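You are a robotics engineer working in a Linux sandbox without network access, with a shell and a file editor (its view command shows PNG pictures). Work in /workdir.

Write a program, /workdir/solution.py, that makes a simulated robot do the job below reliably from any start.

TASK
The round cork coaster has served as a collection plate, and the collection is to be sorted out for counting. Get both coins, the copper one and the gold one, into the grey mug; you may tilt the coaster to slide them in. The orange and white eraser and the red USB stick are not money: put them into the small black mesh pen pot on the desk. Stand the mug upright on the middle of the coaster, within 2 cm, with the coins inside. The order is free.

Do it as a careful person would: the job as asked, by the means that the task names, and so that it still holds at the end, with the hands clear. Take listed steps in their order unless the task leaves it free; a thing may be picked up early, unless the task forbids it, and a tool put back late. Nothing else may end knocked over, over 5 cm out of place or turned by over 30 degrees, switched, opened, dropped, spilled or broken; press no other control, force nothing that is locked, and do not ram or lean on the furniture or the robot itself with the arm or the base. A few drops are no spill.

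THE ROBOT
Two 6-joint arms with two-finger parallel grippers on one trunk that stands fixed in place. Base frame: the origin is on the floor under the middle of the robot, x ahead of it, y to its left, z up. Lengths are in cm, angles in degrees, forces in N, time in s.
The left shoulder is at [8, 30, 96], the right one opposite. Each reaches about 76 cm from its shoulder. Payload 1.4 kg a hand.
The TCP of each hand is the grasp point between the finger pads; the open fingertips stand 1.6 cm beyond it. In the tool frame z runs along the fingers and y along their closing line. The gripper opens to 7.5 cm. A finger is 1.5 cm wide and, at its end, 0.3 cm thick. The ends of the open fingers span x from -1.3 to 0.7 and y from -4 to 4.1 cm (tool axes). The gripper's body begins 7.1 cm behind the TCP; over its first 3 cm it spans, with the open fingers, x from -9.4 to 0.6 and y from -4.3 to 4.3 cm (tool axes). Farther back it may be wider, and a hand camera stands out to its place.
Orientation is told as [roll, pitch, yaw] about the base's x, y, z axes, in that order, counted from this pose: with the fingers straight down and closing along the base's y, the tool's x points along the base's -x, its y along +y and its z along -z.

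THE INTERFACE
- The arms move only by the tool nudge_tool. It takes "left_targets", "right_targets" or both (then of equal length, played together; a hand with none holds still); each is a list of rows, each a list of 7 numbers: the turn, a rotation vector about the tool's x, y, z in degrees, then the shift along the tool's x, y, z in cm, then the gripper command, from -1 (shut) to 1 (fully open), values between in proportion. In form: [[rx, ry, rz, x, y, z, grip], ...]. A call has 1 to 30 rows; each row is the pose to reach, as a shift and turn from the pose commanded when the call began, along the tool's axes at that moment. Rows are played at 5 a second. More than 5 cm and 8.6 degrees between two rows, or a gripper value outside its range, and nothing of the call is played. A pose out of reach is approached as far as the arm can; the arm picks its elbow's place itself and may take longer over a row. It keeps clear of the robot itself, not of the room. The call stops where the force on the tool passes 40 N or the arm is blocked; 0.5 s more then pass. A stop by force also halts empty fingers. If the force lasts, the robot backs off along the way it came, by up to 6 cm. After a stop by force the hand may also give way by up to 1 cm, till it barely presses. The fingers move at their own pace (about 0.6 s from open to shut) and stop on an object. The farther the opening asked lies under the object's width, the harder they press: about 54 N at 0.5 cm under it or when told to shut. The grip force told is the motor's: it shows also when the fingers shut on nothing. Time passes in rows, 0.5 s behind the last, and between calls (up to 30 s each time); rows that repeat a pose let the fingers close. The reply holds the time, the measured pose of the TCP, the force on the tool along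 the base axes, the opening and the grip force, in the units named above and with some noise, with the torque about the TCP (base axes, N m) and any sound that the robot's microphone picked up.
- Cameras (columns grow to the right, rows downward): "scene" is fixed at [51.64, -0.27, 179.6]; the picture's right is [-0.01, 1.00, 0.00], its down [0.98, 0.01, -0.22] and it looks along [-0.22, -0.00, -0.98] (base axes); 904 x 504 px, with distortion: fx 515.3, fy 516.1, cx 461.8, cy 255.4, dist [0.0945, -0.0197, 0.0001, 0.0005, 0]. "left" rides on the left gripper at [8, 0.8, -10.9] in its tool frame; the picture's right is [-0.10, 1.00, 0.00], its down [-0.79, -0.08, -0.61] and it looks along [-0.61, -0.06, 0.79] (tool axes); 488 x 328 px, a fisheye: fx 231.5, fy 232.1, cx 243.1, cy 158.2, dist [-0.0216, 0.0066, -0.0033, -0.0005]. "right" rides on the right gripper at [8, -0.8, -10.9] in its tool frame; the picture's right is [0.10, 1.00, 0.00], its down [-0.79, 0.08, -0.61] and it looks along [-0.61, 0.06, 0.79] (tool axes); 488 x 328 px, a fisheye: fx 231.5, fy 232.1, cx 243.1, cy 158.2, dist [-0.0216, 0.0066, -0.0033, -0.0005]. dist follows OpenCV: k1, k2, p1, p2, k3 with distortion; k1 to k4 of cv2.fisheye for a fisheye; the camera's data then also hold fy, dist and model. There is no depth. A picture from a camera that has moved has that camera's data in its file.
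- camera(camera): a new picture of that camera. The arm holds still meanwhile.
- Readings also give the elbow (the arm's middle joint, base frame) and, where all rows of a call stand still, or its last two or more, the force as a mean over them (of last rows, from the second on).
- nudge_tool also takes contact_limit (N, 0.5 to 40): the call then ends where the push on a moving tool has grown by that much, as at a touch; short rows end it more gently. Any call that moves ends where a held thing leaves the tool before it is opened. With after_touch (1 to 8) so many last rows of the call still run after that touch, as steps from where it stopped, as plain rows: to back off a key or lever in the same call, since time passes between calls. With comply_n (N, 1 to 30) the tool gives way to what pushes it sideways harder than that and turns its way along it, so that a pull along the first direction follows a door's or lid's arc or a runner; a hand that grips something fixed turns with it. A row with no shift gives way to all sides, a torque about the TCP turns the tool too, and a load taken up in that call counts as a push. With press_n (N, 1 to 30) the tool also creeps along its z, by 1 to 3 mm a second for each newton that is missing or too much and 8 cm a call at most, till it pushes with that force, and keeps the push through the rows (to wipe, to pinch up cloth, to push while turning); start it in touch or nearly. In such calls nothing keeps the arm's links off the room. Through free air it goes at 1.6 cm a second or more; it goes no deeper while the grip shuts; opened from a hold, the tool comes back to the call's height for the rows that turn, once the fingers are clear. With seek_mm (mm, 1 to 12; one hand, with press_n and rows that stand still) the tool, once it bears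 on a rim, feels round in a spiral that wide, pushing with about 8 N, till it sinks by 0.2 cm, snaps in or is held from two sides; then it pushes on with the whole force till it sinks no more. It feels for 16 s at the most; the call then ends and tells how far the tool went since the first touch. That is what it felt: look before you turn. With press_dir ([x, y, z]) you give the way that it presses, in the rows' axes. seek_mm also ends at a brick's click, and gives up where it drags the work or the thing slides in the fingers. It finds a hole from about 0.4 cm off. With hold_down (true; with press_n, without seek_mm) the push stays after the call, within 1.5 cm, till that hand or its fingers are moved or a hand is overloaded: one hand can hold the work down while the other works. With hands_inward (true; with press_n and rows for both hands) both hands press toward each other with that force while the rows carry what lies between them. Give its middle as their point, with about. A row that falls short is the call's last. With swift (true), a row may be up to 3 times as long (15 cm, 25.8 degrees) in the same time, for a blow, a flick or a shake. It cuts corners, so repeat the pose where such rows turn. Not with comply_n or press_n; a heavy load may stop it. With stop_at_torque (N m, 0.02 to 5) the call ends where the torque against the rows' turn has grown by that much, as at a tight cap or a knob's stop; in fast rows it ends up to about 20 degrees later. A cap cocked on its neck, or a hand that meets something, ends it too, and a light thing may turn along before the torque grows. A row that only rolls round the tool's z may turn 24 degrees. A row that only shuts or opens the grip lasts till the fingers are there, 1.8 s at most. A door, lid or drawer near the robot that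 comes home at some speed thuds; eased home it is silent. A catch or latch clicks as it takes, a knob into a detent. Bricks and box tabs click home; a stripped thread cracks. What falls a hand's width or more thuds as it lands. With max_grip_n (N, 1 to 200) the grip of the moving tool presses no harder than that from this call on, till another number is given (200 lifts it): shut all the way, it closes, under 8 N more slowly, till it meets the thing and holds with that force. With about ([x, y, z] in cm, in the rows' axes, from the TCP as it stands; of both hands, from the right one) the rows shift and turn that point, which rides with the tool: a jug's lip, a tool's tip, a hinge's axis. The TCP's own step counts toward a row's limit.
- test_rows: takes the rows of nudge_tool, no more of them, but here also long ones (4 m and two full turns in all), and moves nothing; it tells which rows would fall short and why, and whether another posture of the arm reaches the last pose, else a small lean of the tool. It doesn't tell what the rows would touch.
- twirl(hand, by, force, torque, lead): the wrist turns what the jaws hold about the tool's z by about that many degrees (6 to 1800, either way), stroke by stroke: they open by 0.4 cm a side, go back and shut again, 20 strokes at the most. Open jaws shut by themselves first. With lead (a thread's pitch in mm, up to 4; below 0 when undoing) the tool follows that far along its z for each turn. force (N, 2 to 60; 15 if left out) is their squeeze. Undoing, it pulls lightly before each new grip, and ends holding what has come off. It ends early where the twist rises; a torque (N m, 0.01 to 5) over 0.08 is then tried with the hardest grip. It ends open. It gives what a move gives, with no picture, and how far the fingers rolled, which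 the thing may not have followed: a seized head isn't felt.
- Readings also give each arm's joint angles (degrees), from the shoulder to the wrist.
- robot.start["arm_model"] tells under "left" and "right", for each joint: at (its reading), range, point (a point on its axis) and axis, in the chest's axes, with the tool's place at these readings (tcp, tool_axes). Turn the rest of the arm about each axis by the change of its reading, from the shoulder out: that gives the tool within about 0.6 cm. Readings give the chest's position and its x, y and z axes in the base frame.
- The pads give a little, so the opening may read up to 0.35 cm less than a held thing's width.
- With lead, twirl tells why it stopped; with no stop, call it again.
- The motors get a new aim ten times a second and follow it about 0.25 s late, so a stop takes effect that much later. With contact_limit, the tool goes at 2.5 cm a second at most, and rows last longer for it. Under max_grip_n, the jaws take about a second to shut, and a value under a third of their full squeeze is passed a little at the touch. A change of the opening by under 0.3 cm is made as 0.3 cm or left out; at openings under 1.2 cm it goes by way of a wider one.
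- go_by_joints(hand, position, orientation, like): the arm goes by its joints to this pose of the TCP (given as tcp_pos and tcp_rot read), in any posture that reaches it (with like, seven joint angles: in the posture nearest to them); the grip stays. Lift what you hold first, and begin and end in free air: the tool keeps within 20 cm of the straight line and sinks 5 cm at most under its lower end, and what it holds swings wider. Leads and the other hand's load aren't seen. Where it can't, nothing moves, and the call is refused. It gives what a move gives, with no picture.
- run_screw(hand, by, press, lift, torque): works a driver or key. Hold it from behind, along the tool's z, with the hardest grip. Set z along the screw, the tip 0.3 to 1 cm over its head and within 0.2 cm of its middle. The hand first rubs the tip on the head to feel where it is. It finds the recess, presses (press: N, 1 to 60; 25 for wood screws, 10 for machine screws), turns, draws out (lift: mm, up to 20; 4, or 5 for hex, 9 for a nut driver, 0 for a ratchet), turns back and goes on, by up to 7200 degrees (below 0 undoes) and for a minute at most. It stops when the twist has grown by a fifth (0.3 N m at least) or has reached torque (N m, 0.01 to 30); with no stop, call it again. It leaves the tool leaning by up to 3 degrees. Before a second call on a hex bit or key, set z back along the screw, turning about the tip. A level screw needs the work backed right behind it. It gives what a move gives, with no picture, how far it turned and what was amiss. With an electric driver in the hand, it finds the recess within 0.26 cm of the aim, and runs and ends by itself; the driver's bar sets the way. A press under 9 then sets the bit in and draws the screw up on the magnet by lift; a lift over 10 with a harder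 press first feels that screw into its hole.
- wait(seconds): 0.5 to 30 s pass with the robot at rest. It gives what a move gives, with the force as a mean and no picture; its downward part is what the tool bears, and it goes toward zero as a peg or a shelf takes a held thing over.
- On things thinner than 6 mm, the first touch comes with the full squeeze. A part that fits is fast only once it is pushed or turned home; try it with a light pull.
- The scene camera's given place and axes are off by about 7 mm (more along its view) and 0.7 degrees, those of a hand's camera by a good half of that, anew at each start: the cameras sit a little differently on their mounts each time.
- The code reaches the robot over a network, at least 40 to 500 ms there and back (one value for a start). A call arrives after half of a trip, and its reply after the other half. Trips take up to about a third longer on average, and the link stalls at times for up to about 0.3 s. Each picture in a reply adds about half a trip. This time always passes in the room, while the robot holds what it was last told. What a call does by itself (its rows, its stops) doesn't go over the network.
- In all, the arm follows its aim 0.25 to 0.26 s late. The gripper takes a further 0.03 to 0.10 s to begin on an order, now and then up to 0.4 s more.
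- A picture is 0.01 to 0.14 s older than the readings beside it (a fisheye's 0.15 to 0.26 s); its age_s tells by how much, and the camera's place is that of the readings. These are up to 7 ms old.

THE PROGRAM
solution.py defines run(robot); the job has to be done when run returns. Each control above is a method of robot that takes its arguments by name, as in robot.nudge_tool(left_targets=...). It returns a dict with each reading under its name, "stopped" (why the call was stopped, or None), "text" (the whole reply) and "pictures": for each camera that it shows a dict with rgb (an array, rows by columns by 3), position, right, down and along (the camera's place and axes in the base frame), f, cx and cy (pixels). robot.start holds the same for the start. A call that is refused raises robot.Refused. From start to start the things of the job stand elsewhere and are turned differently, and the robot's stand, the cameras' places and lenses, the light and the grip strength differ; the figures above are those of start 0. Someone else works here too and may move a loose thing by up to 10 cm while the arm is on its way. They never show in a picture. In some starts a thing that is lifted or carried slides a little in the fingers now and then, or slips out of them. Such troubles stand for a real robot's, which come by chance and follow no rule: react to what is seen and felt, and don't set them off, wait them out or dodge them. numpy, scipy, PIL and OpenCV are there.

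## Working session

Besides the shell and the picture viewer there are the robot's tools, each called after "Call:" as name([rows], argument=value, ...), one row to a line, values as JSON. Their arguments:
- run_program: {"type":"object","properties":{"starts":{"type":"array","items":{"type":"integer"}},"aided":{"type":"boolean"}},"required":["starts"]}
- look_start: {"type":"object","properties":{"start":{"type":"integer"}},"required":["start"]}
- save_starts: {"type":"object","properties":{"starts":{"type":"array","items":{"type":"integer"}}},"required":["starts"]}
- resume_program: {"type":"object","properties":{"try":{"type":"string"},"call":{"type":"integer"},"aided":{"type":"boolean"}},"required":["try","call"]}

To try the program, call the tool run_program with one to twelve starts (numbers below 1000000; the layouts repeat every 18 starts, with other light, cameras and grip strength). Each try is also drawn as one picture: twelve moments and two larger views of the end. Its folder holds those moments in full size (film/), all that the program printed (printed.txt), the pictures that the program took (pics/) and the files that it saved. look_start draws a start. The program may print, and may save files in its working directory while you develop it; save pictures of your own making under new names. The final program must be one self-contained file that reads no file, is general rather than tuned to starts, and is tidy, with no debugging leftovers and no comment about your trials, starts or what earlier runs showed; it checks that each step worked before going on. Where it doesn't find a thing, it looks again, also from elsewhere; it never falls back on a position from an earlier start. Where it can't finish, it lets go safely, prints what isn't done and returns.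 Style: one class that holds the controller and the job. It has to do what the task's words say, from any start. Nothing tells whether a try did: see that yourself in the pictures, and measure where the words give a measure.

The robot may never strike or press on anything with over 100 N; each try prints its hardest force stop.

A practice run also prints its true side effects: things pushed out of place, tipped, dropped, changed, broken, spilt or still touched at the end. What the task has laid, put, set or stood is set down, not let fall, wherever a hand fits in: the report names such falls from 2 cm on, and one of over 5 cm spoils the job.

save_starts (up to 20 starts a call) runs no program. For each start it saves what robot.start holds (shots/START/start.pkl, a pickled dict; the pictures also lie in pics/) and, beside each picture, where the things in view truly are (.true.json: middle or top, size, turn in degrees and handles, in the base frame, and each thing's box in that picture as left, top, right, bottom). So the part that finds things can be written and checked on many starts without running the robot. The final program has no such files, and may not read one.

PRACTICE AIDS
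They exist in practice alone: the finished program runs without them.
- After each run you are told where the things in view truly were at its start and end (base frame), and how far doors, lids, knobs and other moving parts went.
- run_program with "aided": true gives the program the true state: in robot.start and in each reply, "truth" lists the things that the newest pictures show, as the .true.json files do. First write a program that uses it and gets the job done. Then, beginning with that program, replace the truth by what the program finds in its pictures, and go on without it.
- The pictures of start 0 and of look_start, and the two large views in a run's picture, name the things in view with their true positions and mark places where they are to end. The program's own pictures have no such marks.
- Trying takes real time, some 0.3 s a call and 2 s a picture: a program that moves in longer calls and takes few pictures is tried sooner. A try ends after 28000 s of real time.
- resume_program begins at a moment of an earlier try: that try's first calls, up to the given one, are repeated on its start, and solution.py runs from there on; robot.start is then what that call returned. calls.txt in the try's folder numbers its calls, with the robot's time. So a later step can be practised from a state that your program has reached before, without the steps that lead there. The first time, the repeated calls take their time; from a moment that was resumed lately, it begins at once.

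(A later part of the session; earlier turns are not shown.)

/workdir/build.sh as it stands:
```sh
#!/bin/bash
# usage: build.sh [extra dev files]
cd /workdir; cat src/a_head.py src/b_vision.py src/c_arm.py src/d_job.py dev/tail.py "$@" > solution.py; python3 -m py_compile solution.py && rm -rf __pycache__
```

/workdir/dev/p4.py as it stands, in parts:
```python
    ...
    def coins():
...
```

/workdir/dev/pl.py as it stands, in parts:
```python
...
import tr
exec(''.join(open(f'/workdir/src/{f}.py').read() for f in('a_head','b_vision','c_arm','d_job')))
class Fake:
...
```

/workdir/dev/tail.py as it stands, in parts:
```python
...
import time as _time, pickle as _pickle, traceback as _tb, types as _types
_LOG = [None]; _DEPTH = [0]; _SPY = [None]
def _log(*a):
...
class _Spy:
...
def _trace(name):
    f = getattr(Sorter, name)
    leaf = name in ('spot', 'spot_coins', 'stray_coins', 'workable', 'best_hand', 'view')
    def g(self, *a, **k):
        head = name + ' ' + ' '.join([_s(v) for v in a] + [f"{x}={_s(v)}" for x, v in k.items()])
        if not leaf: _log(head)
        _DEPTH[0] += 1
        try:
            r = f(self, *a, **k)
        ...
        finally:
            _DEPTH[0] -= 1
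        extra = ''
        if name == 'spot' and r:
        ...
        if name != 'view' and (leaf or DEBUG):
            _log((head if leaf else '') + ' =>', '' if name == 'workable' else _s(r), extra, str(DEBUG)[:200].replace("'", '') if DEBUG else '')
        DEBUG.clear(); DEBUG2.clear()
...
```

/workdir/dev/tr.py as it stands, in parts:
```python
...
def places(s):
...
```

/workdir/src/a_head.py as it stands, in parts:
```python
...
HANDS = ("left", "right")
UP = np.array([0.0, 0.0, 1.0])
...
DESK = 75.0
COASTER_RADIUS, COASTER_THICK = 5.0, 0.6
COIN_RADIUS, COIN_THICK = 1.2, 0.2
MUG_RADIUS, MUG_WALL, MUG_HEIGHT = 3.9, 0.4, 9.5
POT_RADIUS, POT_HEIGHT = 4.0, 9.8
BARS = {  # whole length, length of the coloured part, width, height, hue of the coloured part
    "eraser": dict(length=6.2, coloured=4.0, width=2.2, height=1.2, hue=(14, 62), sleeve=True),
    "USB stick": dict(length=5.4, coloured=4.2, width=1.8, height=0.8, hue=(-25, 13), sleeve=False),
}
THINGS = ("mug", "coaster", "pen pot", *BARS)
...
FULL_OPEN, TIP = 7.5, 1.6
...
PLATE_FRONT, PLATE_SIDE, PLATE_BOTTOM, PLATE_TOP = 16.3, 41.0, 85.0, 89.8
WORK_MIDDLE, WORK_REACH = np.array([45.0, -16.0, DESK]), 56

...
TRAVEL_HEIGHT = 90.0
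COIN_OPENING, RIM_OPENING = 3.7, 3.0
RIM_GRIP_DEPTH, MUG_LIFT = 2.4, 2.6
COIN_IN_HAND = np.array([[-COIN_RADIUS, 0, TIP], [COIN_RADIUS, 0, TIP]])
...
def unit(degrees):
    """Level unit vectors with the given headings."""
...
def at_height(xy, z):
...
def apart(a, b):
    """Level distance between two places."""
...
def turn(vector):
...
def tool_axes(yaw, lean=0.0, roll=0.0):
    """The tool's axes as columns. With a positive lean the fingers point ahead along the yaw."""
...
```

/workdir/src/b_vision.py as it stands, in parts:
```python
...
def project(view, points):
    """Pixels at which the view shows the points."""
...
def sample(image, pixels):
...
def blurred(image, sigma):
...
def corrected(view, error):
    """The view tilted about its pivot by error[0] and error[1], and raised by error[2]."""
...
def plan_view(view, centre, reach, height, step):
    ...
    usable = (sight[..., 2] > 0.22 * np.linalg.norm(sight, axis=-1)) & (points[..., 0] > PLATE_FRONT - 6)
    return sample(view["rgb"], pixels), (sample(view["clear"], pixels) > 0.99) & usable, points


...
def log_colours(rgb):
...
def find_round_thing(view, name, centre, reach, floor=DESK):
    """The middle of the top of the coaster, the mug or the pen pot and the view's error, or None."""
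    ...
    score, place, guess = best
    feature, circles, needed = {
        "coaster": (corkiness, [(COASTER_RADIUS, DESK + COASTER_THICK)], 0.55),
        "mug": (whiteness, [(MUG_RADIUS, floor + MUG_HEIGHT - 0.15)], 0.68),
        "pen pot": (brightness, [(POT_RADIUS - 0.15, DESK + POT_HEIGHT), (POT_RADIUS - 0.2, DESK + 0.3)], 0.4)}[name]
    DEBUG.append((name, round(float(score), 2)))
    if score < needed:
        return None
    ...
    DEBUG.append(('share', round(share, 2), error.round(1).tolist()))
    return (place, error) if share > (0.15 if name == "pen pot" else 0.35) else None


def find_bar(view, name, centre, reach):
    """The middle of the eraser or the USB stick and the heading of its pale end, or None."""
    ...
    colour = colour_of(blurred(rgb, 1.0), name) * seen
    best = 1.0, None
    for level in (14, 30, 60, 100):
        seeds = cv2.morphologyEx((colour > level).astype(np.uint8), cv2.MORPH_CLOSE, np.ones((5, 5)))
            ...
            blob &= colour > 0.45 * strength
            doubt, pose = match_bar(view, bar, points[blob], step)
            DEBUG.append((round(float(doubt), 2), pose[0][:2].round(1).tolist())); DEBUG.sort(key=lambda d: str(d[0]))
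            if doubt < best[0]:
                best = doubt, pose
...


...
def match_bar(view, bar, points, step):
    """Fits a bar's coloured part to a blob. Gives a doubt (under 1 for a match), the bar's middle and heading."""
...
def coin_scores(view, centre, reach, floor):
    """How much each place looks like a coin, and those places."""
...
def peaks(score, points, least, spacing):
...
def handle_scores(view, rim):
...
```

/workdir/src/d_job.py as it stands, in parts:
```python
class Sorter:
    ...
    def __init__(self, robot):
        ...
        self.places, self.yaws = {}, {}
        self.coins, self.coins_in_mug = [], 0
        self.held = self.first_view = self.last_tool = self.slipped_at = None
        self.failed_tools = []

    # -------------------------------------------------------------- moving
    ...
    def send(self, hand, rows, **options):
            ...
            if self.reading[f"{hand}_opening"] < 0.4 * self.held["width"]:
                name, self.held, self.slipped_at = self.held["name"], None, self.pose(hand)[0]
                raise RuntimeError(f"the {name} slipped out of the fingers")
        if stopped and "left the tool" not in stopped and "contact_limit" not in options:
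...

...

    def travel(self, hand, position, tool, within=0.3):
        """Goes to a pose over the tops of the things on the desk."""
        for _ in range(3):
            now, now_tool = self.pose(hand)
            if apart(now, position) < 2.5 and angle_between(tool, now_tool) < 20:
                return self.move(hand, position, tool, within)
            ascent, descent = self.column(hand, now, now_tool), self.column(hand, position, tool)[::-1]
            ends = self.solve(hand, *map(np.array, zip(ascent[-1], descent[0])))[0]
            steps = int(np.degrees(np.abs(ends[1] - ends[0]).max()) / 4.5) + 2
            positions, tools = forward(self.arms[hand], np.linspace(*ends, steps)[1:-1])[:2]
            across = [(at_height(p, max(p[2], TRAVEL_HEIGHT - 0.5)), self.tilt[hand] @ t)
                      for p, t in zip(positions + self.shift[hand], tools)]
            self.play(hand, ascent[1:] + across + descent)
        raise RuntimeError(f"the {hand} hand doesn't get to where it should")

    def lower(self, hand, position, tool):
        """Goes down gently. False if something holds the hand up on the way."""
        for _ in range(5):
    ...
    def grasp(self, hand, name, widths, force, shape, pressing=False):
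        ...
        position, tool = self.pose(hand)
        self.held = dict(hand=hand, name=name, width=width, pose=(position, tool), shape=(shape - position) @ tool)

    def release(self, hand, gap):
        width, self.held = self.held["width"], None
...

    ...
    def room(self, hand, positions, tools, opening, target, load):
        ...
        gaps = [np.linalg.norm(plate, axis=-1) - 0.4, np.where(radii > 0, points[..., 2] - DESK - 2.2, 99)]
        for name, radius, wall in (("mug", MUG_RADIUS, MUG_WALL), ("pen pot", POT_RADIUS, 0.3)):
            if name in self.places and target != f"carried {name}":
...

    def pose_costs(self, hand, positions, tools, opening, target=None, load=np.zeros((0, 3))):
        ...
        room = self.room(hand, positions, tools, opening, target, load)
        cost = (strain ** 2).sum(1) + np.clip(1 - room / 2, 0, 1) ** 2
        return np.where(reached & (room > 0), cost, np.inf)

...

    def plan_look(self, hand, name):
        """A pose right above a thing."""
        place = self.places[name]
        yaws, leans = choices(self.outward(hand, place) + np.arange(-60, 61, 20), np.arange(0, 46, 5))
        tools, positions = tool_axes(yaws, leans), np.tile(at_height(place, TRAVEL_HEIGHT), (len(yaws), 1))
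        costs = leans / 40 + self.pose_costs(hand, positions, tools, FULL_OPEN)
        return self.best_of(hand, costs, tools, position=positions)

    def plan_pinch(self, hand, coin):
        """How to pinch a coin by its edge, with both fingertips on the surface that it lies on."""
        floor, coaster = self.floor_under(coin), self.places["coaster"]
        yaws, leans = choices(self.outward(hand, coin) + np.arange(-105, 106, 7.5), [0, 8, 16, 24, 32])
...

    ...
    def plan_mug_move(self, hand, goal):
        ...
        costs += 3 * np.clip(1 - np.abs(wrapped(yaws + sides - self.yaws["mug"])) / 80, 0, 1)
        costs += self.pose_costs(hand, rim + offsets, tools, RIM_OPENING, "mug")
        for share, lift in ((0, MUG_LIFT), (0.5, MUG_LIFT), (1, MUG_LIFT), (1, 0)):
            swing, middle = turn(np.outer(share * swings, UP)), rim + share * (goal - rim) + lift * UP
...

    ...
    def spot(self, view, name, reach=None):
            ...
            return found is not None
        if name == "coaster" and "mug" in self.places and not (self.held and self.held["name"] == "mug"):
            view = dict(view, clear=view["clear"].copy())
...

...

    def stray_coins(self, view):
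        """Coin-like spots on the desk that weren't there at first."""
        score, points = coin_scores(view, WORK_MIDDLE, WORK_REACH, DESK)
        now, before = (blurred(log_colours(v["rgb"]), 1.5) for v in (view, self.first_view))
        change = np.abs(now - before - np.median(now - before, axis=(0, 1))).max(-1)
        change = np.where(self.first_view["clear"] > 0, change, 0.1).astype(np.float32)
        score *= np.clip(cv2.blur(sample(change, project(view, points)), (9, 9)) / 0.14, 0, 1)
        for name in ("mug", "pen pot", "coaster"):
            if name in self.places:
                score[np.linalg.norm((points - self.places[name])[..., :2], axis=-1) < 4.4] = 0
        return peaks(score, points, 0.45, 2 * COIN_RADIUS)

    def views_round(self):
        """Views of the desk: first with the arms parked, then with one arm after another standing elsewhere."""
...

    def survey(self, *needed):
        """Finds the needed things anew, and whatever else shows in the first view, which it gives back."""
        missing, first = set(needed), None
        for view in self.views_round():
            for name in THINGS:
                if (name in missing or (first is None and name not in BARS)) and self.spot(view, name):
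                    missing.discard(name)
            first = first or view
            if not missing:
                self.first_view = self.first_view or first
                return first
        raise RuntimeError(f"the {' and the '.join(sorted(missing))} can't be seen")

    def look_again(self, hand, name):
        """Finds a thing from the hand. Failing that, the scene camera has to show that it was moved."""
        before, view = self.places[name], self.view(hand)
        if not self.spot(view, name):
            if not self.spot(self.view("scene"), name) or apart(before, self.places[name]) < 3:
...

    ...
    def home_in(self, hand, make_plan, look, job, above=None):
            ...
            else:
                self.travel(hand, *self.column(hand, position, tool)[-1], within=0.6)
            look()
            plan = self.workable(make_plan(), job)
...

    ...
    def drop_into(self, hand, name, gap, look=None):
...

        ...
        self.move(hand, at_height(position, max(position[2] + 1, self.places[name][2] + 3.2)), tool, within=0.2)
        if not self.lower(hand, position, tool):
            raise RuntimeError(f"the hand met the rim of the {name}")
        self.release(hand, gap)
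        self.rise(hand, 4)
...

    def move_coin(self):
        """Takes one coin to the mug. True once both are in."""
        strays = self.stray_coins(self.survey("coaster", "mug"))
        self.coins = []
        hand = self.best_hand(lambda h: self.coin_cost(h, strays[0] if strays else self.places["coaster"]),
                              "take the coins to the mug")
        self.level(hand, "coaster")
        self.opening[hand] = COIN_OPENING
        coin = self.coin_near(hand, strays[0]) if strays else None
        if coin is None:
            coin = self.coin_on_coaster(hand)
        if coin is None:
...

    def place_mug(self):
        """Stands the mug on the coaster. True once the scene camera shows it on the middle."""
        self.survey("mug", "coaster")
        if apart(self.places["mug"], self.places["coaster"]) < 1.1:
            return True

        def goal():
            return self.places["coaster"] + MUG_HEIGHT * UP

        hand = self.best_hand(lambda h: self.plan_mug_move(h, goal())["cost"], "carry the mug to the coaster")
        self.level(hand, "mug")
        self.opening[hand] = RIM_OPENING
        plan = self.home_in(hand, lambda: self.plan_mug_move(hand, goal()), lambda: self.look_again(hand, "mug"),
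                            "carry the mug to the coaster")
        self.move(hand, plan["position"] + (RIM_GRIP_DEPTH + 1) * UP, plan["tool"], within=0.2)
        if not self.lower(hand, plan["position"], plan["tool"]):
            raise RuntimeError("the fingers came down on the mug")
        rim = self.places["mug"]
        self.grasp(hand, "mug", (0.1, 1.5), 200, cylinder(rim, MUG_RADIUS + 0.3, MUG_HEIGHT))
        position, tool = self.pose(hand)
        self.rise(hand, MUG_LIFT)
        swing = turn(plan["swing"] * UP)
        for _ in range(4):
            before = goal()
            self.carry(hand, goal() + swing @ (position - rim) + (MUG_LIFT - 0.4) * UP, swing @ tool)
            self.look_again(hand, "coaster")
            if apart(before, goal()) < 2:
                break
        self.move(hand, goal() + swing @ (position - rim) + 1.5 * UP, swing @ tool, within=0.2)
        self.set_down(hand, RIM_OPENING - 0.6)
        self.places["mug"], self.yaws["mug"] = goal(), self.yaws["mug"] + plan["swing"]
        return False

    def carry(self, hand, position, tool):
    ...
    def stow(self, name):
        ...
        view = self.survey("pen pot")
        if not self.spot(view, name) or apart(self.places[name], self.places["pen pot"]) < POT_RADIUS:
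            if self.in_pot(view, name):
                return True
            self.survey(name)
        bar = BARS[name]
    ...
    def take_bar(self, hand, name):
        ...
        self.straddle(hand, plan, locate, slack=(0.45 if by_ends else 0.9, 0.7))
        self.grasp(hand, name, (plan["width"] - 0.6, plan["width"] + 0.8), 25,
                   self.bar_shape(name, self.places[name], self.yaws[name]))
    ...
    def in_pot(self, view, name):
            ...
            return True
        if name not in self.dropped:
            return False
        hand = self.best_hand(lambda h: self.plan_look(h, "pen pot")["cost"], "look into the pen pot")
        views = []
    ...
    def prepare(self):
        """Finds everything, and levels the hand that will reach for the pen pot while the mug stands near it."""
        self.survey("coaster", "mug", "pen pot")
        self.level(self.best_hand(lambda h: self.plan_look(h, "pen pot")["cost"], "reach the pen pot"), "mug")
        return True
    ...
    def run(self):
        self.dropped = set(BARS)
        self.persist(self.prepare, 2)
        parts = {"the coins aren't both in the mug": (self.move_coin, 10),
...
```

```bash
cd /workdir && cat > dev/ed.py <<'E'
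import re
def sub(p,pairs):
    s=open(p).read()
    for a,b in pairs:
        assert s.count(a)==1,(s.count(a),a)
        s=s.replace(a,b)
    open(p,'w').write(s)
def method(name,text,p='/workdir/src/d_job.py',after=None):
    """replace (or insert after `after`, or delete with '') a method / function"""
    s=open(p).read(); ind='    ' if 'd_job' in p else ''
    m=re.search(rf'^{ind}def {after or name}\(.*?(?=^{ind}def |^{ind}# ---|^def |^DEBUG|\Z)',s,re.S|re.M); assert m,name
    tail=re.search(r'\n*$',m[0])[0]; text=text.strip('\n')+tail if text else ''
    open(p,'w').write(s[:m.end()]+text+s[m.end():] if after else s[:m.start()]+text+s[m.end():])
H,V,A,J=[f'/workdir/src/{f}.py' for f in('a_head','b_vision','c_arm','d_job')]
E
python3 - <<'E'
import sys; sys.path.insert(0,'dev')
from ed import *
sub(H,[("WORK_MIDDLE, WORK_REACH = np.array([45.0, -16.0, DESK]), 56","WORK_MIDDLE, WORK_REACH = np.array([42.0, -16.0, DESK]), 56\nSHOULDERS, ARM_REACH = np.array([[8.0, 30.0], [8.0, -30.0]]), 70"),
       ("COIN_OPENING, RIM_OPENING = 3.7, 3.0","COIN_OPENING, RIM_OPENING = 3.7, 3.6"),
       ("RIM_GRIP_DEPTH, MUG_LIFT = 2.4, 2.6","RIM_GRIP_DEPTH, MUG_LIFT = 2.4, 3.0\nNEAR = 12  # a thing is first looked for within this distance of where it was last seen"),
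       ("MUG_RADIUS, MUG_WALL, MUG_HEIGHT = 3.9, 0.4, 9.5","MUG_RADIUS, MUG_WALL, MUG_HEIGHT = 3.9, 0.4, 9.5\nMUG_MIDDLE = 0.6  # the handle draws the middle of the whole mug this far off its axis")])
sub(V,[("""    return sample(view["rgb"], pixels), (sample""","""    usable &= np.linalg.norm(points[..., None, :2] - SHOULDERS, axis=-1).min(-1) < ARM_REACH
    return sample(view["rgb"], pixels), (sample"""),
("""    feature, circles, needed = {
        "coaster": (corkiness, [(COASTER_RADIUS, DESK + COASTER_THICK)], 0.55),
        "mug": (whiteness, [(MUG_RADIUS, floor + MUG_HEIGHT - 0.15)], 0.68),
        "pen pot": (brightness, [(POT_RADIUS - 0.15, DESK + POT_HEIGHT), (POT_RADIUS - 0.2, DESK + 0.3)], 0.4)}[name]
""","""    feature, circles, needed = {
        "coaster": (corkiness, [(COASTER_RADIUS, DESK + COASTER_THICK)], 0.45),
        "mug": (whiteness, [(MUG_RADIUS, floor + MUG_HEIGHT - 0.15)], 0.6),
        "pen pot": (brightness, [(POT_RADIUS - 0.15, DESK + POT_HEIGHT), (POT_RADIUS - 0.2, DESK + 0.3)], 0.36)}[name]
"""),("if score < needed:","if score < needed + 0.15 * (reach > NEAR):"),
("""share > (0.15 if name == "pen pot" else 0.35)""","""share > (0.35 if name == "mug" else 0.2)"""),
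("""            doubt, pose = match_bar(view, bar, points[blob], step)
""","""            doubt, pose = match_bar(view, bar, points[blob], step)
            doubt += 0.3 * (blob & fringe).any()
"""),("""    best = 1.0, None
    for level""","""    fringe = cv2.dilate((~seen).astype(np.uint8), np.ones((5, 5))) > 0
    best = 1.0, None
    for level""")])
sub(J,[("""        self.coins, self.coins_in_mug = [], 0
        self.held = self.first_view = self.last_tool = self.slipped_at = None
        self.failed_tools = []
""","""        self.coins, self.no_coins, self.coins_in_mug = [], [], 0
        self.held = self.first_view = self.last_tool = None
        self.taken, self.failed_tools = set(), []
"""),("""                name, self.held, self.slipped_at = self.held["name"], None, self.pose(hand)[0]
""","""                name, self.held = self.held["name"], None
"""),("""        self.held = dict(hand=hand,""","""        self.taken.add(name)
        self.held = dict(hand=hand,"""),
("""        for name, radius, wall in ((""","""        other, other_tool = self.pose(HANDS[hand == "left"])
        for *middle, radius in ((0, 0, -3, 6), (-4.4, 0, -11, 8), (8, 0, -11, 4)):
            gaps.append(np.linalg.norm(points - other - other_tool @ middle, axis=-1) - radius)
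        for name, radius, wall in (("""),
("""        cost = (strain ** 2).sum(1) + np.clip(1 - room / 2, 0, 1) ** 2
""","""        stretch = np.linalg.norm((positions - self.arms[hand]["points"][0])[:, :2], axis=1) - 42
        cost = (strain ** 2).sum(1) + np.clip(1 - room / 2, 0, 1) ** 2 + (np.maximum(stretch, 0) / 20) ** 2
"""),
("""        costs += self.pose_costs(hand, rim + offsets, tools, RIM_OPENING, "mug")
""","""        costs += 3 * (goal[0] + 7.5 * unit(self.yaws["mug"] + swings)[:, 0] < PLATE_FRONT + 2)
        costs += self.pose_costs(hand, rim + offsets, tools, RIM_OPENING, "mug")
"""),("        self.dropped = set(BARS)\n","")])
method('travel','''
    def travel(self, hand, position, tool, within=0.3):
        """Goes to a pose over the tops of the things on the desk."""
        now, now_tool = self.pose(hand)
        if apart(now, position) > 2.5 or angle_between(tool, now_tool) > 20:
            ascent, top = self.column(hand, now, now_tool), self.column(hand, position, tool)[-1]
            ends = self.solve(hand, *map(np.array, zip(ascent[-1], top)))[0]
            steps = int(np.degrees(np.abs(ends[1] - ends[0]).max()) / 4.5) + 2
            positions, tools = forward(self.arms[hand], np.linspace(*ends, steps)[1:-1])[:2]
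            across = [(at_height(p, max(p[2], TRAVEL_HEIGHT - 0.5)), self.tilt[hand] @ t)
                      for p, t in zip(positions + self.shift[hand], tools)]
            self.play(hand, ascent[1:] + across + [top])
            self.move(hand, *top, within=1.2)
        if self.pose(hand)[0][2] > position[2] + 4:
            self.lower(hand, position, tool, within=2.0)
        self.move(hand, position, tool, within)
''')
method('lower','''
    def lower(self, hand, position, tool, within=0.5):
        """Goes down gently. The joints' friction can pass for a touch, so only a lasting hold-up counts."""
        path, hold_ups = self.column(hand, position, tool)[::-1], 0
        while (height := self.pose(hand)[0][2]) > position[2] + within:
            if hold_ups == 3:
                raise RuntimeError(f"something is in the way under the {hand} hand")
            self.play(hand, [pose for pose in path if pose[0][2] < height - 0.4], 1.0, contact_limit=10)
            hold_ups += self.pose(hand)[0][2] > height - 0.2
''')
method('lookout','''
    def lookout(self, hand, position, tool):
        """A pose at the travel height whose camera sees what the hand would meet at the given pose."""
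        top, tool = self.column(hand, position, tool)[-1]
        back = tool[:, 2] * [1, 1, 0] / tool[2, 2] * max(0.0, top[2] - position[2] - 4)
        options = top + np.outer([1, 0.5, 0], back)
        free = np.isfinite(self.pose_costs(hand, options, np.array([tool] * 3), self.opening[hand]))
        return options[free.argmax() if free.any() else -1], tool
''',after='outward')
method('plan_look','''
    def plan_look(self, hand, name):
        """A pose above a thing, from which the hand's camera sees it."""
        place = self.places[name]
        yaws, leans = choices(self.outward(hand, place) + np.arange(-60, 61, 20), np.arange(0, 46, 5))
        tools, back = tool_axes(yaws, leans), np.tan(np.radians(leans)) * max(0.0, TRAVEL_HEIGHT - place[2] - 5)
        positions = at_height(place, TRAVEL_HEIGHT) - back[:, None] * unit(yaws)
        costs = leans / 40 + self.pose_costs(hand, positions, tools, FULL_OPEN)
        return self.best_of(hand, costs, tools, position=positions)
''')
method('spot','''
    def spot(self, view, name, reach=NEAR):
        """Looks for a thing round its last place or, without a reach, anywhere in the view, and notes its place.

        In a hand's view a round thing also shows how the hand truly stands.
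        """
        camera = view["camera"]
        if reach and name in self.places:
            centre = self.places[name]
        else:
            centre, reach = (WORK_MIDDLE, WORK_REACH) if camera == "scene" else (self.pose(camera)[0], 16)
        if name in BARS:
            if camera == "scene" and name in self.taken:
                view = self.news(view, self.places[name])
            found = find_bar(view, name, centre, reach)
            if found:
                self.places[name], self.yaws[name] = found
            return found is not None
        if name == "coaster" and "mug" in self.places and not (self.held and self.held["name"] == "mug"):
            view = dict(view, clear=view["clear"].copy())
            hide(view, cylinder(self.places["mug"], MUG_RADIUS + 0.1, MUG_HEIGHT))
        floor = self.floor_under(self.places["mug"]) if "mug" in self.places else DESK
        found = find_round_thing(view, name, centre, reach, floor)
        if found is None:
            return False
        self.places[name], error = found
        if camera in HANDS:
            self.tilt[camera] = turn([*error[:2], 0]) @ self.tilt[camera]
            self.shift[camera][2] += error[2]
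        if name == "mug":
            scores = handle_scores(corrected(view, error), self.places[name])
            if scores.max() > 0.07 or name not in self.yaws:
                self.yaws[name] = 10.0 * scores.argmax()
        return True
''')
method('news','''
    def news(self, view, *places):
        """A scene view that is blocked wherever it still looks as it did at first, except round the given places."""
        now, before = (blurred(log_colours(v["rgb"]), 1.5) for v in (view, self.first_view))
        change = np.abs(now - before - np.median(now - before, axis=(0, 1))).max(-1)
        changed = ((change > 0.12) | (self.first_view["clear"] == 0)).astype(np.float32)
        for place in places:
            cv2.circle(changed, project(view, place).astype(int).tolist(), 18, 1, -1)
        return dict(view, clear=view["clear"] * cv2.dilate(changed, np.ones((21, 21))))
''',after='floor_under')
method('stray_coins','''
    def stray_coins(self, view):
        """Coin-like spots on the desk that weren't there at first and haven't been looked at closely."""
        if view["camera"] == "scene":
            score, points = coin_scores(self.news(view), WORK_MIDDLE, WORK_REACH, DESK)
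        else:
            score, points = coin_scores(view, self.pose(view["camera"])[0], 12, DESK)
        for place in self.no_coins + [self.places[name] for name in ("mug", "pen pot", "coaster") if name in self.places]:
            score[np.linalg.norm((points - place)[..., :2], axis=-1) < 4] = 0
        return peaks(score, points, 0.6, 2 * COIN_RADIUS)
''')
method('views_round','''
    def views_round(self, place=None):
        """Views of the desk: with the arms parked, then with each arm elsewhere, the one nearer to a place first."""
        for hand in HANDS:
            self.park(hand)
        yield self.view("scene")
        for hand in HANDS if place is not None and place[1] > 0 else HANDS[::-1]:
            inward = 1 if hand == "right" else -1
            base = self.arms[hand]["points"][0]
            for way, reach in ((50, 32), (25, 46), (0, 26), (-30, 34))[:4 if hand == "right" else 2]:
                position = at_height(base + reach * unit(inward * way), TRAVEL_HEIGHT + 2)
                self.travel(hand, position, tool_axes(inward * way, reach - 26), within=1.0)
                yield self.view("scene")
                yield self.view(hand)
            self.park(hand)
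''')
method('survey','''
    def survey(self, *needed):
        """Finds the needed things anew, and the tall things too if the first view shows them. Gives that view."""
        missing, first = set(needed), None
        for view in self.views_round(self.places.get(needed[0])):
            for name in THINGS:
                if name in missing or (first is None and name not in BARS):
                    if self.spot(view, name) or (name in missing & set(self.places) and self.spot(view, name, None)):
                        missing.discard(name)
            first = first or view
            self.first_view = self.first_view or view
            if not missing:
                if view is not first:
                    self.finish()
                return first
        raise RuntimeError(f"the {' and the '.join(sorted(missing))} can't be seen")
''')
method('look_again','''
    def notice_moves(self, *names):
        """Notes the new places of things that the scene camera shows to have been moved. Gives their names."""
        view, moved = self.view("scene"), []
        for name in THINGS:
            if name in names and name in self.places:
                place, yaw = self.places[name], self.yaws.get(name)
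                if self.spot(view, name) and apart(place, self.places[name]) > 3:
                    moved.append(name)
                else:
                    self.places[name], self.yaws[name] = place, yaw
        return moved

    def look_again(self, hand, name):
        """Finds a thing from the hand. Failing that, the scene camera has to show that it was moved."""
        moved = self.notice_moves(name, "pen pot", *["mug"] * (not self.holds("mug")))
        view = self.view(hand)
        if not self.spot(view, name) and name not in moved:
            raise RuntimeError(f"the {hand} hand doesn't see the {name}")
        return view
''')
sub(J,[("""and not (self.held and self.held["name"] == "mug"):""","""and not self.holds("mug"):"""),
("""    def release(self""","""    def holds(self, name):
        return self.held is not None and self.held["name"] == name

    def release(self""")])
method('level','''
    def level(self, hand):
        """Learns how a hand stands, against the vertical and against the scene camera, from a round thing."""
        if hand in self.levelled:
            return
        unclear = {"mug": 0, "pen pot": 1, "coaster": 9 if self.floor_under(self.places["mug"]) > DESK else 0}
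        self.set_fingers(hand, FULL_OPEN)
        self.view(hand)
        for _ in range(4):
            name = min(unclear.keys() & self.places.keys(), key=lambda n: self.plan_look(hand, n)["cost"] + unclear[n])
            plan, before = self.workable(self.plan_look(hand, name), f"look at the {name}"), self.places[name]
            self.travel(hand, plan["position"], plan["tool"], within=1.0)
            self.spot(self.view("scene"), name)
            from_above = self.places[name]
            if apart(from_above, before) < 3 and self.spot(self.view(hand), name):
                if apart(from_above, self.places[name]) < 4.5:
                    self.shift[hand][:2] += (from_above - self.places[name])[:2]
                    self.places[name] = from_above
                    self.levelled.add(hand)
                    return
            unclear[name] += 0.5
        raise RuntimeError(f"the {hand} hand's camera and the scene camera don't agree")
''')
sub(J,[("""self.travel(hand, *self.column(hand, position, tool)[-1], within=0.6)
            look()""","""self.travel(hand, *self.lookout(hand, position, tool), within=0.8)
            look()"""),
("""        if not self.lower(hand, position, tool):
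            raise RuntimeError(f"the hand met the rim of the {name}")
""","""        self.lower(hand, position, tool, within=0.7)
""")])
method('move_coin','''
    def move_coin(self):
        """Takes one coin to the mug. True once both are in."""
        self.survey("coaster", "mug")
        hand, coin = self.coin_on_coaster() or self.coin_on_desk()
        self.pinch(hand, coin)
        self.drop_into(hand, "mug", 0.7)
        self.coins_in_mug += 1
        return self.coins_in_mug == 2
''')
method('coin_cost','''
    def coin_hand(self, place):
        """Chooses and readies the hand for a coin near a place."""
        def cost(hand):
            return min(self.plan_pinch(hand, place)["cost"], 9) + self.plan_drop(hand, "mug", COIN_IN_HAND, 3.0)["cost"]

        self.coins = []
        hand = self.best_hand(cost, "take a coin to the mug")
        self.level(hand)
        self.opening[hand] = COIN_OPENING
        return hand
''')
method('coin_near','')
method('coin_on_coaster','''
    def coin_on_coaster(self):
        """A hand and the coin on the coaster that is easiest to take, or None."""
        hand, views = self.coin_hand(self.places["coaster"]), []
        for _ in range(3):
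            self.home_in(hand, lambda: self.plan_look(hand, "coaster"),
                         lambda: views.append(self.look_again(hand, "coaster")), "look at the coaster")
            self.coins = self.spot_coins(views[-1], self.places["coaster"], COASTER_RADIUS)
            if not self.coins:
                return None
            costs = [self.plan_pinch(hand, coin)["cost"] for coin in self.coins]
            if min(costs) < 2.5 or self.places["coaster"][0] > PLATE_FRONT + 8:
                break
            self.pull_coaster(hand)
        return hand, self.coins[int(np.argmin(costs))]

    def coin_on_desk(self):
        """A hand and a coin that has come to lie on the desk."""
        for view in self.views_round():
            for place in self.stray_coins(view):
                if min(self.plan_pinch(hand, place)["cost"] for hand in HANDS) > 9:
                    continue
                self.finish()
                hand = self.coin_hand(place)
                plan = self.workable(self.plan_pinch(hand, place), "reach the stray coin")
                self.travel(hand, *self.lookout(hand, plan["position"], plan["tool"]), within=0.8)
                self.coins = self.spot_coins(self.view(hand), place, 3.5)
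                if self.coins:
                    return hand, self.coins[0]
                self.no_coins.append(place)
                self.park(hand)
        raise RuntimeError("no coin is to be seen on the coaster or the desk")
''')
method('place_mug','''
    def place_mug(self):
        """Stands the mug on the coaster. True once the scene camera shows it on the middle."""
        def goal(swing=0):
            return self.places["coaster"] + MUG_HEIGHT * UP - MUG_MIDDLE * unit(self.yaws["mug"] + swing)

        self.survey("mug", "coaster")
        if apart(self.places["mug"], goal()) < 0.75:
            return True
        hand = self.best_hand(lambda h: self.plan_mug_move(h, goal())["cost"], "carry the mug to the coaster")
        self.level(hand)
        self.opening[hand] = RIM_OPENING
        plan = self.home_in(hand, lambda: self.plan_mug_move(hand, goal()), lambda: self.look_again(hand, "mug"),
                            "carry the mug to the coaster")
        self.move(hand, plan["position"] + (RIM_GRIP_DEPTH + 1) * UP, plan["tool"], within=0.2)
        self.lower(hand, plan["position"], plan["tool"])
        rim, swing = self.places["mug"], turn(plan["swing"] * UP)
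        self.grasp(hand, "mug", (0.1, 1.5), 200, cylinder(rim, MUG_RADIUS + 0.2, MUG_HEIGHT))
        position, tool = self.pose(hand)
        offset, tool = swing @ (position - rim), swing @ tool
        self.rise(hand, MUG_LIFT)
        for _ in range(4):
            before = goal(plan["swing"])
            self.carry(hand, before + offset + (MUG_LIFT - 0.4) * UP, tool)
            if not self.spot(self.view(hand), "coaster"):
                self.notice_moves("coaster")
            if apart(before, goal(plan["swing"])) < 2:
                break
        self.move(hand, goal(plan["swing"]) + offset + 1.5 * UP, tool, within=0.2)
        self.places["mug"], self.yaws["mug"] = goal(plan["swing"]), self.yaws["mug"] + plan["swing"]
        self.set_down(hand, RIM_OPENING - 0.6)
        return False
''')
sub(J,[("""        if not self.spot(view, name) or apart(self.places[name], self.places["pen pot"]) < POT_RADIUS:
            if self.in_pot(view, name):
                return True
""","""        seen = self.spot(view, name) or self.spot(view, name, None)
        if not seen or apart(self.places[name], self.places["pen pot"]) < POT_RADIUS:
            if name in self.taken and (seen or self.in_pot(view, name)):
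                return True
"""),("""        self.level(hand, "mug")
        self.take_bar""","""        self.level(hand)
        self.take_bar"""),("""        if name not in self.dropped:
            return False
""",""),("""(plan["width"] - 0.6, plan["width"] + 0.8)""","""(BARS[name]["height"] - 0.4, plan["width"] + 0.8)"""),
(""", "reach the pen pot"), "mug")""",""", "reach the pen pot"))"""),
("""self.survey("coaster", "mug", "pen pot")""","""self.survey("mug", "coaster", "pen pot")""")])
sub('dev/tail.py',[("coin_near","coin_on_desk notice_moves"),("'stray_coins', 'workable'","'stray_coins', 'notice_moves', 'workable'"),
("""    def g(self, *a, **k):
""","""    def g(self, *a, **k):
        if name == 'level' and a[0] in self.levelled: return
        if name == 'spot' and a[0]['camera'] == 'scene' and _QUIET[0]: return f(self, *a, **k)
        _QUIET[0] += name == 'notice_moves'
"""),("""            _DEPTH[0] -= 1
""","""            _DEPTH[0] -= 1; _QUIET[0] -= name == 'notice_moves'
"""),("_DEPTH = [0];","_DEPTH = [0]; _QUIET = [0];"),("str(DEBUG)[:200]","str(DEBUG[:3])[:90]")])
E
./build.sh && python3 dev/pl.py 2>&1 | tail -3
```

```text
    t0=time.time(); S=setup(s); h=S.best_hand(lambda h:S.coin_cost(h,S.places['coaster']),'')
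                                                       ^^^^^^^^^^^
AttributeError: 'Sorter' object has no attribute 'coin_cost'
```

```bash
cd /workdir && python3 - <<'E'
import sys; sys.path.insert(0,'dev')
from ed import *
sub('dev/pl.py',[("h=S.best_hand(lambda h:S.coin_cost(h,S.places['coaster']),'')","S.levelled=set(HANDS); cs=S.coins; h=S.coin_hand(S.places['coaster']); S.coins=cs")])
E
python3 dev/pl.py | cut -c1-130
```

```text
0 l coins 0.1(y-8 l-0) 0.1(y-30 l-0) in -0.8(y45 l15) 83.6 mug 1.1(y-4 l15 s-25) 1.1(y74 l23 s0) era 4.0(y-24 l40 END) 0.6(y8 l20)
1 l coins 0.2(y90 l-0) 0.1(y52 l-0) in -0.9(y45 l15) 83.6 mug 1.0(y-5 l15 s-25) 1.2(y58 l22 s0) era 2.0(y73 l24 r-12) 1.4(y21 l32)
2 l coins 0.0(y15 l-0) 0.2(y68 l-0) in -0.9(y30 l15) 83.6 mug 0.6(y26 l22 s0) - era 1.5(y20 l36) 0.9(y-39 l28) USB 0.1(y-16 l12) p
3 r coins 0.2(y-8 l-0) 0.7(y8 l-0) in -0.9(y-45 l15) 83.6 mug 0.8(y-5 l15 s0) 0.9(y-34 l15 s0) era 1.6(y71 l36 r-6) 0.3(y11 l12) U
4 l coins 0.0(y38 l-0) 0.0(y38 l-0) in -0.9(y30 l15) 83.6 mug 0.6(y26 l15 s0) 1.2(y58 l22 s0) era 1.4(y5 l32) 1.8(y-54 l36 r6) USB
5 l coins 0.0(y38 l-0) 0.2(y105 l-0) in -0.9(y45 l15) 83.6 mug 0.7(y11 l15 s0) 0.8(y26 l22 s0) era 0.7(y26 l24) 0.6(y-38 l24) USB 
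6 l coins 0.2(y-45 l-0) 0.1(y-15 l-0) in -0.9(y45 l15) 83.6 mug 1.1(y-5 l15 s-25) 1.3(y58 l22 s0) era 2.8(y7 l36 END) 0.7(y36 l20)
7 l coins 0.3(y-45 l-0) 0.5(y15 l-0) in -0.9(y45 l15) 83.6 mug 0.7(y-5 l22 s0) 0.8(y11 l15 s0) era - 0.5(y-21 l20) USB 0.2(y47 l12
8 r coins 0.1(y-22 l-0) 0.7(y-8 l-0) in -0.9(y-30 l15) 83.6 mug 0.9(y43 l22 s0) 0.7(y-20 l22 s0) era 4.5(y-10 l40 r6 END) 1.1(y23 
9 r coins 1.3(y15 l-0) 0.1(y-8 l-0) in -0.9(y0 l15) 83.6 mug - 0.8(y78 l22 s0) era - 0.7(y-46 l8 r-6) USB 0.5(y63 l32) pot -1.1(y4
10 l coins 0.1(y0 l-0) 0.0(y30 l-0) in -0.9(y45 l15) 83.6 mug 0.7(y11 l15 s0) 0.9(y42 l22 s0) era 1.8(y-13 l36) 2.1(y-71 l32 r12) 
11 l coins 0.2(y75 l-0) 0.2(y-45 l-0) in -0.9(y30 l15) 83.6 mug 1.2(y-21 l15 s-25) 1.7(y58 l22 s0) era 0.4(y10 l16) 0.9(y-56 l20 r
12 l coins 0.3(y-52 l-0) 0.2(y-30 l-0) in -0.8(y30 l15) 83.6 mug 0.7(y42 l22 s0) 1.0(y42 l22 s0) era 1.6(y-45 l32 r6) 0.7(y71 l4 r
13 l coins 0.1(y15 l-0) 0.7(y-8 l-0) in -0.9(y45 l15) 83.6 mug 0.7(y10 l15 s0) 0.9(y58 l22 s0) era 0.6(y-38 l20) 1.5(y70 l16 r-6) 
14 l coins 0.4(y-45 l-0) - in -0.9(y45 l15) 83.6 mug 0.9(y-5 l15 s-25) 1.1(y-74 l15 s25) era 0.7(y-25 l20) 2.0(y-82 l24 r12) USB 0
15 l coins 0.1(y15 l-0) 0.1(y22 l-0) in -0.9(y45 l15) 83.6 mug 0.7(y10 l15 s0) 0.8(y11 l15 s0) era 1.3(y-51 l28 r6) 0.7(y64 l8 r-6
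16 l coins 0.2(y105 l-0) 0.1(y-8 l-0) in -0.9(y45 l15) 83.6 mug 0.8(y10 l15 s0) 0.9(y58 l22 s0) era 1.3(y-15 l32) 0.9(y-78 l24 r6)
17 l coins 0.0(y22 l-0) 0.0(y30 l-0) in -0.9(y45 l15) 83.6 mug 0.6(y42 l15 s0) 1.1(y42 l22 s0) era 3.1(y-11 l40 r6) 1.8(y-61 l36 r
1.9422166347503662
```

Call:
run_program(starts=[0,9])

```text
start 0: the program ran to its end; ended at 346 s after 244 calls; force stops 0; side effects: none; picture: runs/011_start0/film.png
truly, at the start (base frame, cm): coin middle [26.4, 18.8, 75.7], turned 102.0 degrees; mug middle [39.4, -7.4, 79.7], turned -45.0 degrees; coin middle [25.5, 22.7, 75.7], turned 102.0 degrees; eraser middle [58.2, -8.7, 75.6], turned -150.0 degrees; pen pot middle [58.1, -23.3, 79.9], turned -119.0 degrees; red usb stick middle [45.9, -15.6, 75.4], turned 143.0 degrees; coaster top [25.5, 20.6, 75.6], turned 102.0 degrees; buckle watch strap middle [39.2, 27.7, 75.2], turned to 0.9 degrees (shut -20.0, open 75.0); smart watch middle [43.1, 24.0, 75.5], turned 47.0 degrees; blue phone middle [29.5, 37.3, 75.4], turned 56.0 degrees; long watch strap middle [47.9, 19.6, 75.2], turned to 0.8 degrees (shut -20.0, open 75.0); pen middle [44.8, 16.5, 75.5], turned -43.0 degrees; phone charging disc middle [56.0, 42.6, 88.1], turned to -0.0 degrees (shut 0.0, open 73.0); coaster middle [25.5, 20.6, 75.3], turned 102.0 degrees; control key middle [57.0, 22.0, 77.6], slid to -0.0 (shut 0.0, open 0.4); shift key middle [59.1, 22.6, 77.6], slid to -0.0 (shut 0.0, open 0.4)
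truly, at the end (base frame, cm): coin middle [25.8, 20.9, 76.6], turned 72.0 degrees; mug middle [26.5, 20.0, 80.3], turned -44.0 degrees; coin middle [25.2, 21.2, 76.4], turned 91.0 degrees; eraser middle [58.0, -22.9, 76.0], turned -176.0 degrees; pen pot middle [58.0, -23.3, 79.9], turned -119.0 degrees; red usb stick middle [57.6, -22.3, 77.0], turned 89.0 degrees; coaster top [25.4, 20.7, 75.6], turned 102.0 degrees; buckle watch strap middle [39.2, 27.7, 75.2], turned to 0.9 degrees (shut -20.0, open 75.0); smart watch middle [43.1, 24.0, 75.5], turned 47.0 degrees; blue phone middle [29.5, 37.3, 75.4], turned 56.0 degrees; long watch strap middle [47.9, 19.6, 75.2], turned to 0.8 degrees (shut -20.0, open 75.0); pen middle [44.8, 16.5, 75.5], turned -43.0 degrees; phone charging disc middle [56.0, 42.6, 88.1], turned to -0.0 degrees (shut 0.0, open 73.0); coaster middle [25.4, 20.7, 75.3], turned 102.0 degrees; control key middle [57.0, 22.0, 77.6], slid to -0.0 (shut 0.0, open 0.4); shift key middle [59.1, 22.6, 77.6], slid to -0.0 (shut 0.0, open 0.4)
truly, parts that move: buckle watch strap turns from -20 (shut) to 75 (open) degrees: 0.9 at the start, 0.9 to 0.9 on the way, 0.9 at the end; long watch strap turns from -20 (shut) to 75 (open) degrees: 0.8 at the start, 0.8 to 0.8 on the way, 0.8 at the end; phone charging disc turns from 0 (shut) to 73 (open) degrees: -0 at the start, -0 to -0 on the way, -0 at the end; control key slides from 0 (shut) to 4 (open) mm: -0 at the start, -0 to -0 on the way, -0 at the end; shift key slides from 0 (shut) to 4 (open) mm: -0 at the start, -0 to -0 on the way, -0 at the end; system key slides from 0 (shut) to 4 (open) mm: -0 at the start, -0 to -0 on the way, -0 at the end; earbud case lid turns from 0 (shut) to 105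 (open) degrees: -0 at the start, -0 to -0 on the way, -0 at the end; alt key slides from 0 (shut) to 4 (open) mm: -0 at the start, -0 to -0 on the way, -0 at the end
Setback: the left hand finds no steady way to carry the mug to the coaster.
Setback: something is in the way under the right hand.
Setback: something is in the way under the right hand.
The job is done.
calls 244, clock 345, cpu 22

start 9: the program ran to its end; ended at 389 s after 242 calls; force stops 0; side effects: none; picture: runs/011_start9/film.png
truly, at the start (base frame, cm): coin middle [22.0, -7.5, 75.7], turned -1.0 degrees; mug middle [35.4, -28.2, 79.7], turned -90.0 degrees; coin middle [26.0, -7.5, 75.7], turned -1.0 degrees; eraser middle [38.1, -58.9, 75.6], turned -88.0 degrees; pen pot middle [30.9, -50.2, 79.9], turned -92.0 degrees; red usb stick middle [21.5, -48.5, 75.4], turned 98.0 degrees; coaster top [24.0, -7.0, 75.6], turned -1.0 degrees; desk lamp middle [39.6, 39.2, 95.5], turned 85.0 degrees; pen middle [43.3, -25.0, 75.5], turned -88.0 degrees; earbud case lid middle [45.5, -40.0, 77.1], turned to -0.0 degrees (shut 0.0, open 105.0); long watch strap middle [47.7, -25.0, 75.2], turned to 0.8 degrees (shut -20.0, open 75.0); earbud case middle [45.5, -40.0, 75.8], turned -98.0 degrees; desk lamp switch middle [33.5, 44.0, 77.2], slid to -0.0 (shut 0.0, open 0.2); smart watch middle [47.5, -18.5, 75.5], turned 2.0 degrees; control key middle [55.9, -29.8, 77.6], slid to -0.0 (shut 0.0, open 0.4); system key middle [55.8, -32.1, 77.6], slid to -0.0 (shut 0.0, open 0.4)
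truly, at the end (base frame, cm): coin middle [26.7, -7.0, 76.6], turned -111.0 degrees; mug middle [26.4, -8.5, 80.3], turned -90.0 degrees; coin middle [26.7, -6.9, 76.4], turned -1.0 degrees; eraser middle [30.8, -50.4, 76.0], turned 57.0 degrees; pen pot middle [30.9, -50.1, 79.9], turned -91.0 degrees; red usb stick middle [30.0, -48.7, 77.2], turned -93.0 degrees; coaster top [26.1, -7.3, 75.6], turned -1.0 degrees; desk lamp middle [39.6, 39.2, 95.5], turned 85.0 degrees; pen middle [43.3, -25.0, 75.5], turned -88.0 degrees; earbud case lid middle [45.5, -40.0, 77.1], turned to -0.0 degrees (shut 0.0, open 105.0); long watch strap middle [47.7, -25.0, 75.2], turned to 0.8 degrees (shut -20.0, open 75.0); earbud case middle [45.5, -40.0, 75.8], turned -98.0 degrees; desk lamp switch middle [33.5, 44.0, 77.2], slid to -0.0 (shut 0.0, open 0.2); smart watch middle [47.5, -18.5, 75.5], turned 2.0 degrees; control key middle [55.9, -29.8, 77.6], slid to -0.0 (shut 0.0, open 0.4); system key middle [55.8, -32.1, 77.6], slid to -0.0 (shut 0.0, open 0.4)
truly, parts that move: earbud case lid turns from 0 (shut) to 105 (open) degrees: -0 at the start, -0 to -0 on the way, -0 at the end; long watch strap turns from -20 (shut) to 75 (open) degrees: 0.8 at the start, 0.8 to 0.8 on the way, 0.8 at the end; desk lamp switch slides from 0 (shut) to 2 (open) mm: -0 at the start, -0 to -0 on the way, -0 at the end; control key slides from 0 (shut) to 4 (open) mm: -0 at the start, -0 to -0 on the way, -0 at the end; system key slides from 0 (shut) to 4 (open) mm: -0 at the start, -0 to -0 on the way, -0 at the end; buckle watch strap turns from -20 (shut) to 75 (open) degrees: 0.9 at the start, 0.9 to 0.9 on the way, 0.9 at the end; second control key slides from 0 (shut) to 4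 (open) mm: -0 at the start, -0 to -0 on the way, -0 at the end; menu key slides from 0 (shut) to 4 (open) mm: -0 at the start, -0 to -0 on the way, -0 at the end
Setback: the right hand doesn't see the USB stick.
Setback: the right hand doesn't see the USB stick.
Setback: the right hand doesn't see the USB stick.
Setback: the right hand doesn't see the USB stick.
The job is done.
calls 242, clock 388, cpu 22
```

```bash
cd /workdir && grep -n '!!!' runs/011_start*/log.txt | cut -c1-140; n=$(grep -m1 'no steady' runs/011_start0/log.txt | sed 's/\[ *\([0-9]*\).*/\1/'); ./lg 011_start0 $((n-20)) $n -m | grep -v '\. l\|travel\|notice' ; for n in $(grep 'in the way' runs/011_start0/log.txt | sed 's/\[ *\([0-9]*\).*/\1/'); do ./lg 011_start0 $((n-6)) $n -m | grep '\. r\|lower\|!!!' | cut -c1-130; done
```

```text
runs/011_start0/log.txt:189:[103   143]    !!! the left hand finds no steady way to carry the mug to the coaster
runs/011_start0/log.txt:280:[151   218]       !!! something is in the way under the right hand
runs/011_start0/log.txt:318:[170   244]       !!! something is in the way under the right hand
runs/011_start9/log.txt:340:[176   276]     !!! the right hand doesn't see the USB stick
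runs/011_start9/log.txt:361:[183   289]     !!! the right hand doesn't see the USB stick
runs/011_start9/log.txt:383:[191   303]     !!! the right hand doesn't see the USB stick
runs/011_start9/log.txt:406:[200   318]     !!! the right hand doesn't see the USB stick
83 spot <scene> mug => True [38.9,0.4,84.5] 340.00 [(mug, 0.9)]
83 spot <scene> coaster => True [24.1,21.2,75.6] None [(coaster, 0.97)]
83 spot <scene> pen pot => True [56.4,-22.8,84.8] None [(pen pot, 0.68)]
83 best_hand f carry the mug to the coaster => left
83 home_in left f f carry the mug to the coaster
83 workable {[37.8,-3.1,83.6] swing=25.00 left cost=1.31 y-12/l15/r-0} carry the mug to the coaster =>
88 spot <left> mug => True [38.8,-0.1,84.4] 320.00 [(mug, 0.79), (share, 0.8, [-0.9, 0.2, -0.2])]
88 workable {[41.0,2.9,83.5] swing=-25.00 left cost=1.15 y-43/l15/r0} carry the mug to the coaster =>
93 spot <left> mug => True [39.2,0.3,84.4] 350.00 [(mug, 0.85), (share, 0.88, [0.7, 0.5, 0.1])]
93 workable {[38.0,-3.3,83.5] swing=25.00 left cost=1.43 y-12/l15/r0} carry the mug to the coaster =>
98 spot <left> mug => True [38.8,-0.1,84.4] 320.00 [(mug, 0.76), (share, 0.79, [-0.6, -0.0, -0.1])]
98 workable {[41.0,2.9,83.5] swing=-25.00 left cost=1.19 y-43/l15/r-0} carry the mug to the coaster =>
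103 spot <left> mug => True [39.1,0.2,84.4] 350.00 [(mug, 0.87), (share, 0.87, [0.7, 0.3, 0.1])]
103 workable {[37.9,-3.3,83.5] swing=25.00 left cost=1.48 y-12/l15/r-0} carry the mug to the coaster =>
103 !!! the left hand finds no steady way to carry the mug to the coaster
103 place_mug
103 survey mug coaster
145 . r 11r {'contact_limit': 10} -> [57.5,-8.8,88.6] [3.1,-23.8,29.8] w=3.94 F=[-5.2,-2.1,-1.1] STOP stopped in row 2 (right hand
146 . r 10r {'contact_limit': 10} -> [57.6,-8.7,87.9] [3.1,-23.7,29.8] w=3.94 F=[5.1,1.9,0.4] STOP stopped in row 2 (right hand): 
147 . r 10r {'contact_limit': 10} -> [57.4,-8.9,86.8] [3.2,-23.1,29.7] w=3.94 F=[-7.9,-2.7,-1.8] STOP stopped in row 2 (right hand
148 . r 8r {'contact_limit': 10} -> [57.6,-8.8,86.9] [3.0,-23.5,29.8] w=3.94 F=[3.0,1.3,0.1] STOP stopped in row 2 (right hand): t
149 . r 8r {'contact_limit': 10} -> [57.6,-8.8,86.4] [3.0,-23.0,29.8] w=3.94 F=[-0.4,0.1,0.3] STOP stopped in row 2 (right hand): 
150 . r 8r {'contact_limit': 10} -> [57.5,-8.8,86.2] [3.0,-22.6,29.8] w=3.94 F=[-10.4,-3.6,-2.4] STOP stopped in row 1 (right hand
151 . r 8r {'contact_limit': 10} -> [57.6,-8.9,86.4] [3.1,-22.2,29.6] w=3.94 F=[8.8,3.4,0.2] STOP stopped in row 2 (right hand): t
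151 !!! something is in the way under the right hand
164 . r 11r {'contact_limit': 10} -> [57.9,-8.7,89.2] [2.6,-24.6,31.0] w=3.94 F=[-4.8,-2.2,-1.4] STOP stopped in row 2 (right hand
165 . r 11r {'contact_limit': 10} -> [58.0,-8.8,88.8] [2.7,-24.8,30.9] w=3.94 F=[10.5,4.1,0.5] STOP stopped in row 2 (right hand):
166 . r 10r {'contact_limit': 10} -> [57.8,-8.9,88.1] [2.8,-24.5,30.8] w=3.94 F=[-10.4,-2.8,-1.7] STOP stopped in row 2 (right han
167 . r 10r {'contact_limit': 10} -> [57.7,-8.9,87.6] [2.9,-23.9,30.8] w=3.94 F=[2.0,1.8,0.7] STOP stopped in row 2 (right hand): 
168 . r 9r {'contact_limit': 10} -> [57.6,-9.0,87.7] [2.9,-23.8,30.8] w=3.94 F=[2.5,1.6,0.1] STOP stopped in row 1 (right hand): t
169 . r 9r {'contact_limit': 10} -> [57.7,-9.0,86.5] [2.9,-23.8,30.7] w=3.94 F=[-3.4,-0.7,-2.2] STOP stopped in row 2 (right hand)
170 . r 8r {'contact_limit': 10} -> [57.9,-9.0,86.8] [2.8,-24.4,30.8] w=3.94 F=[0.7,0.3,0.3] STOP stopped in row 2 (right hand): t
170 !!! something is in the way under the right hand
```

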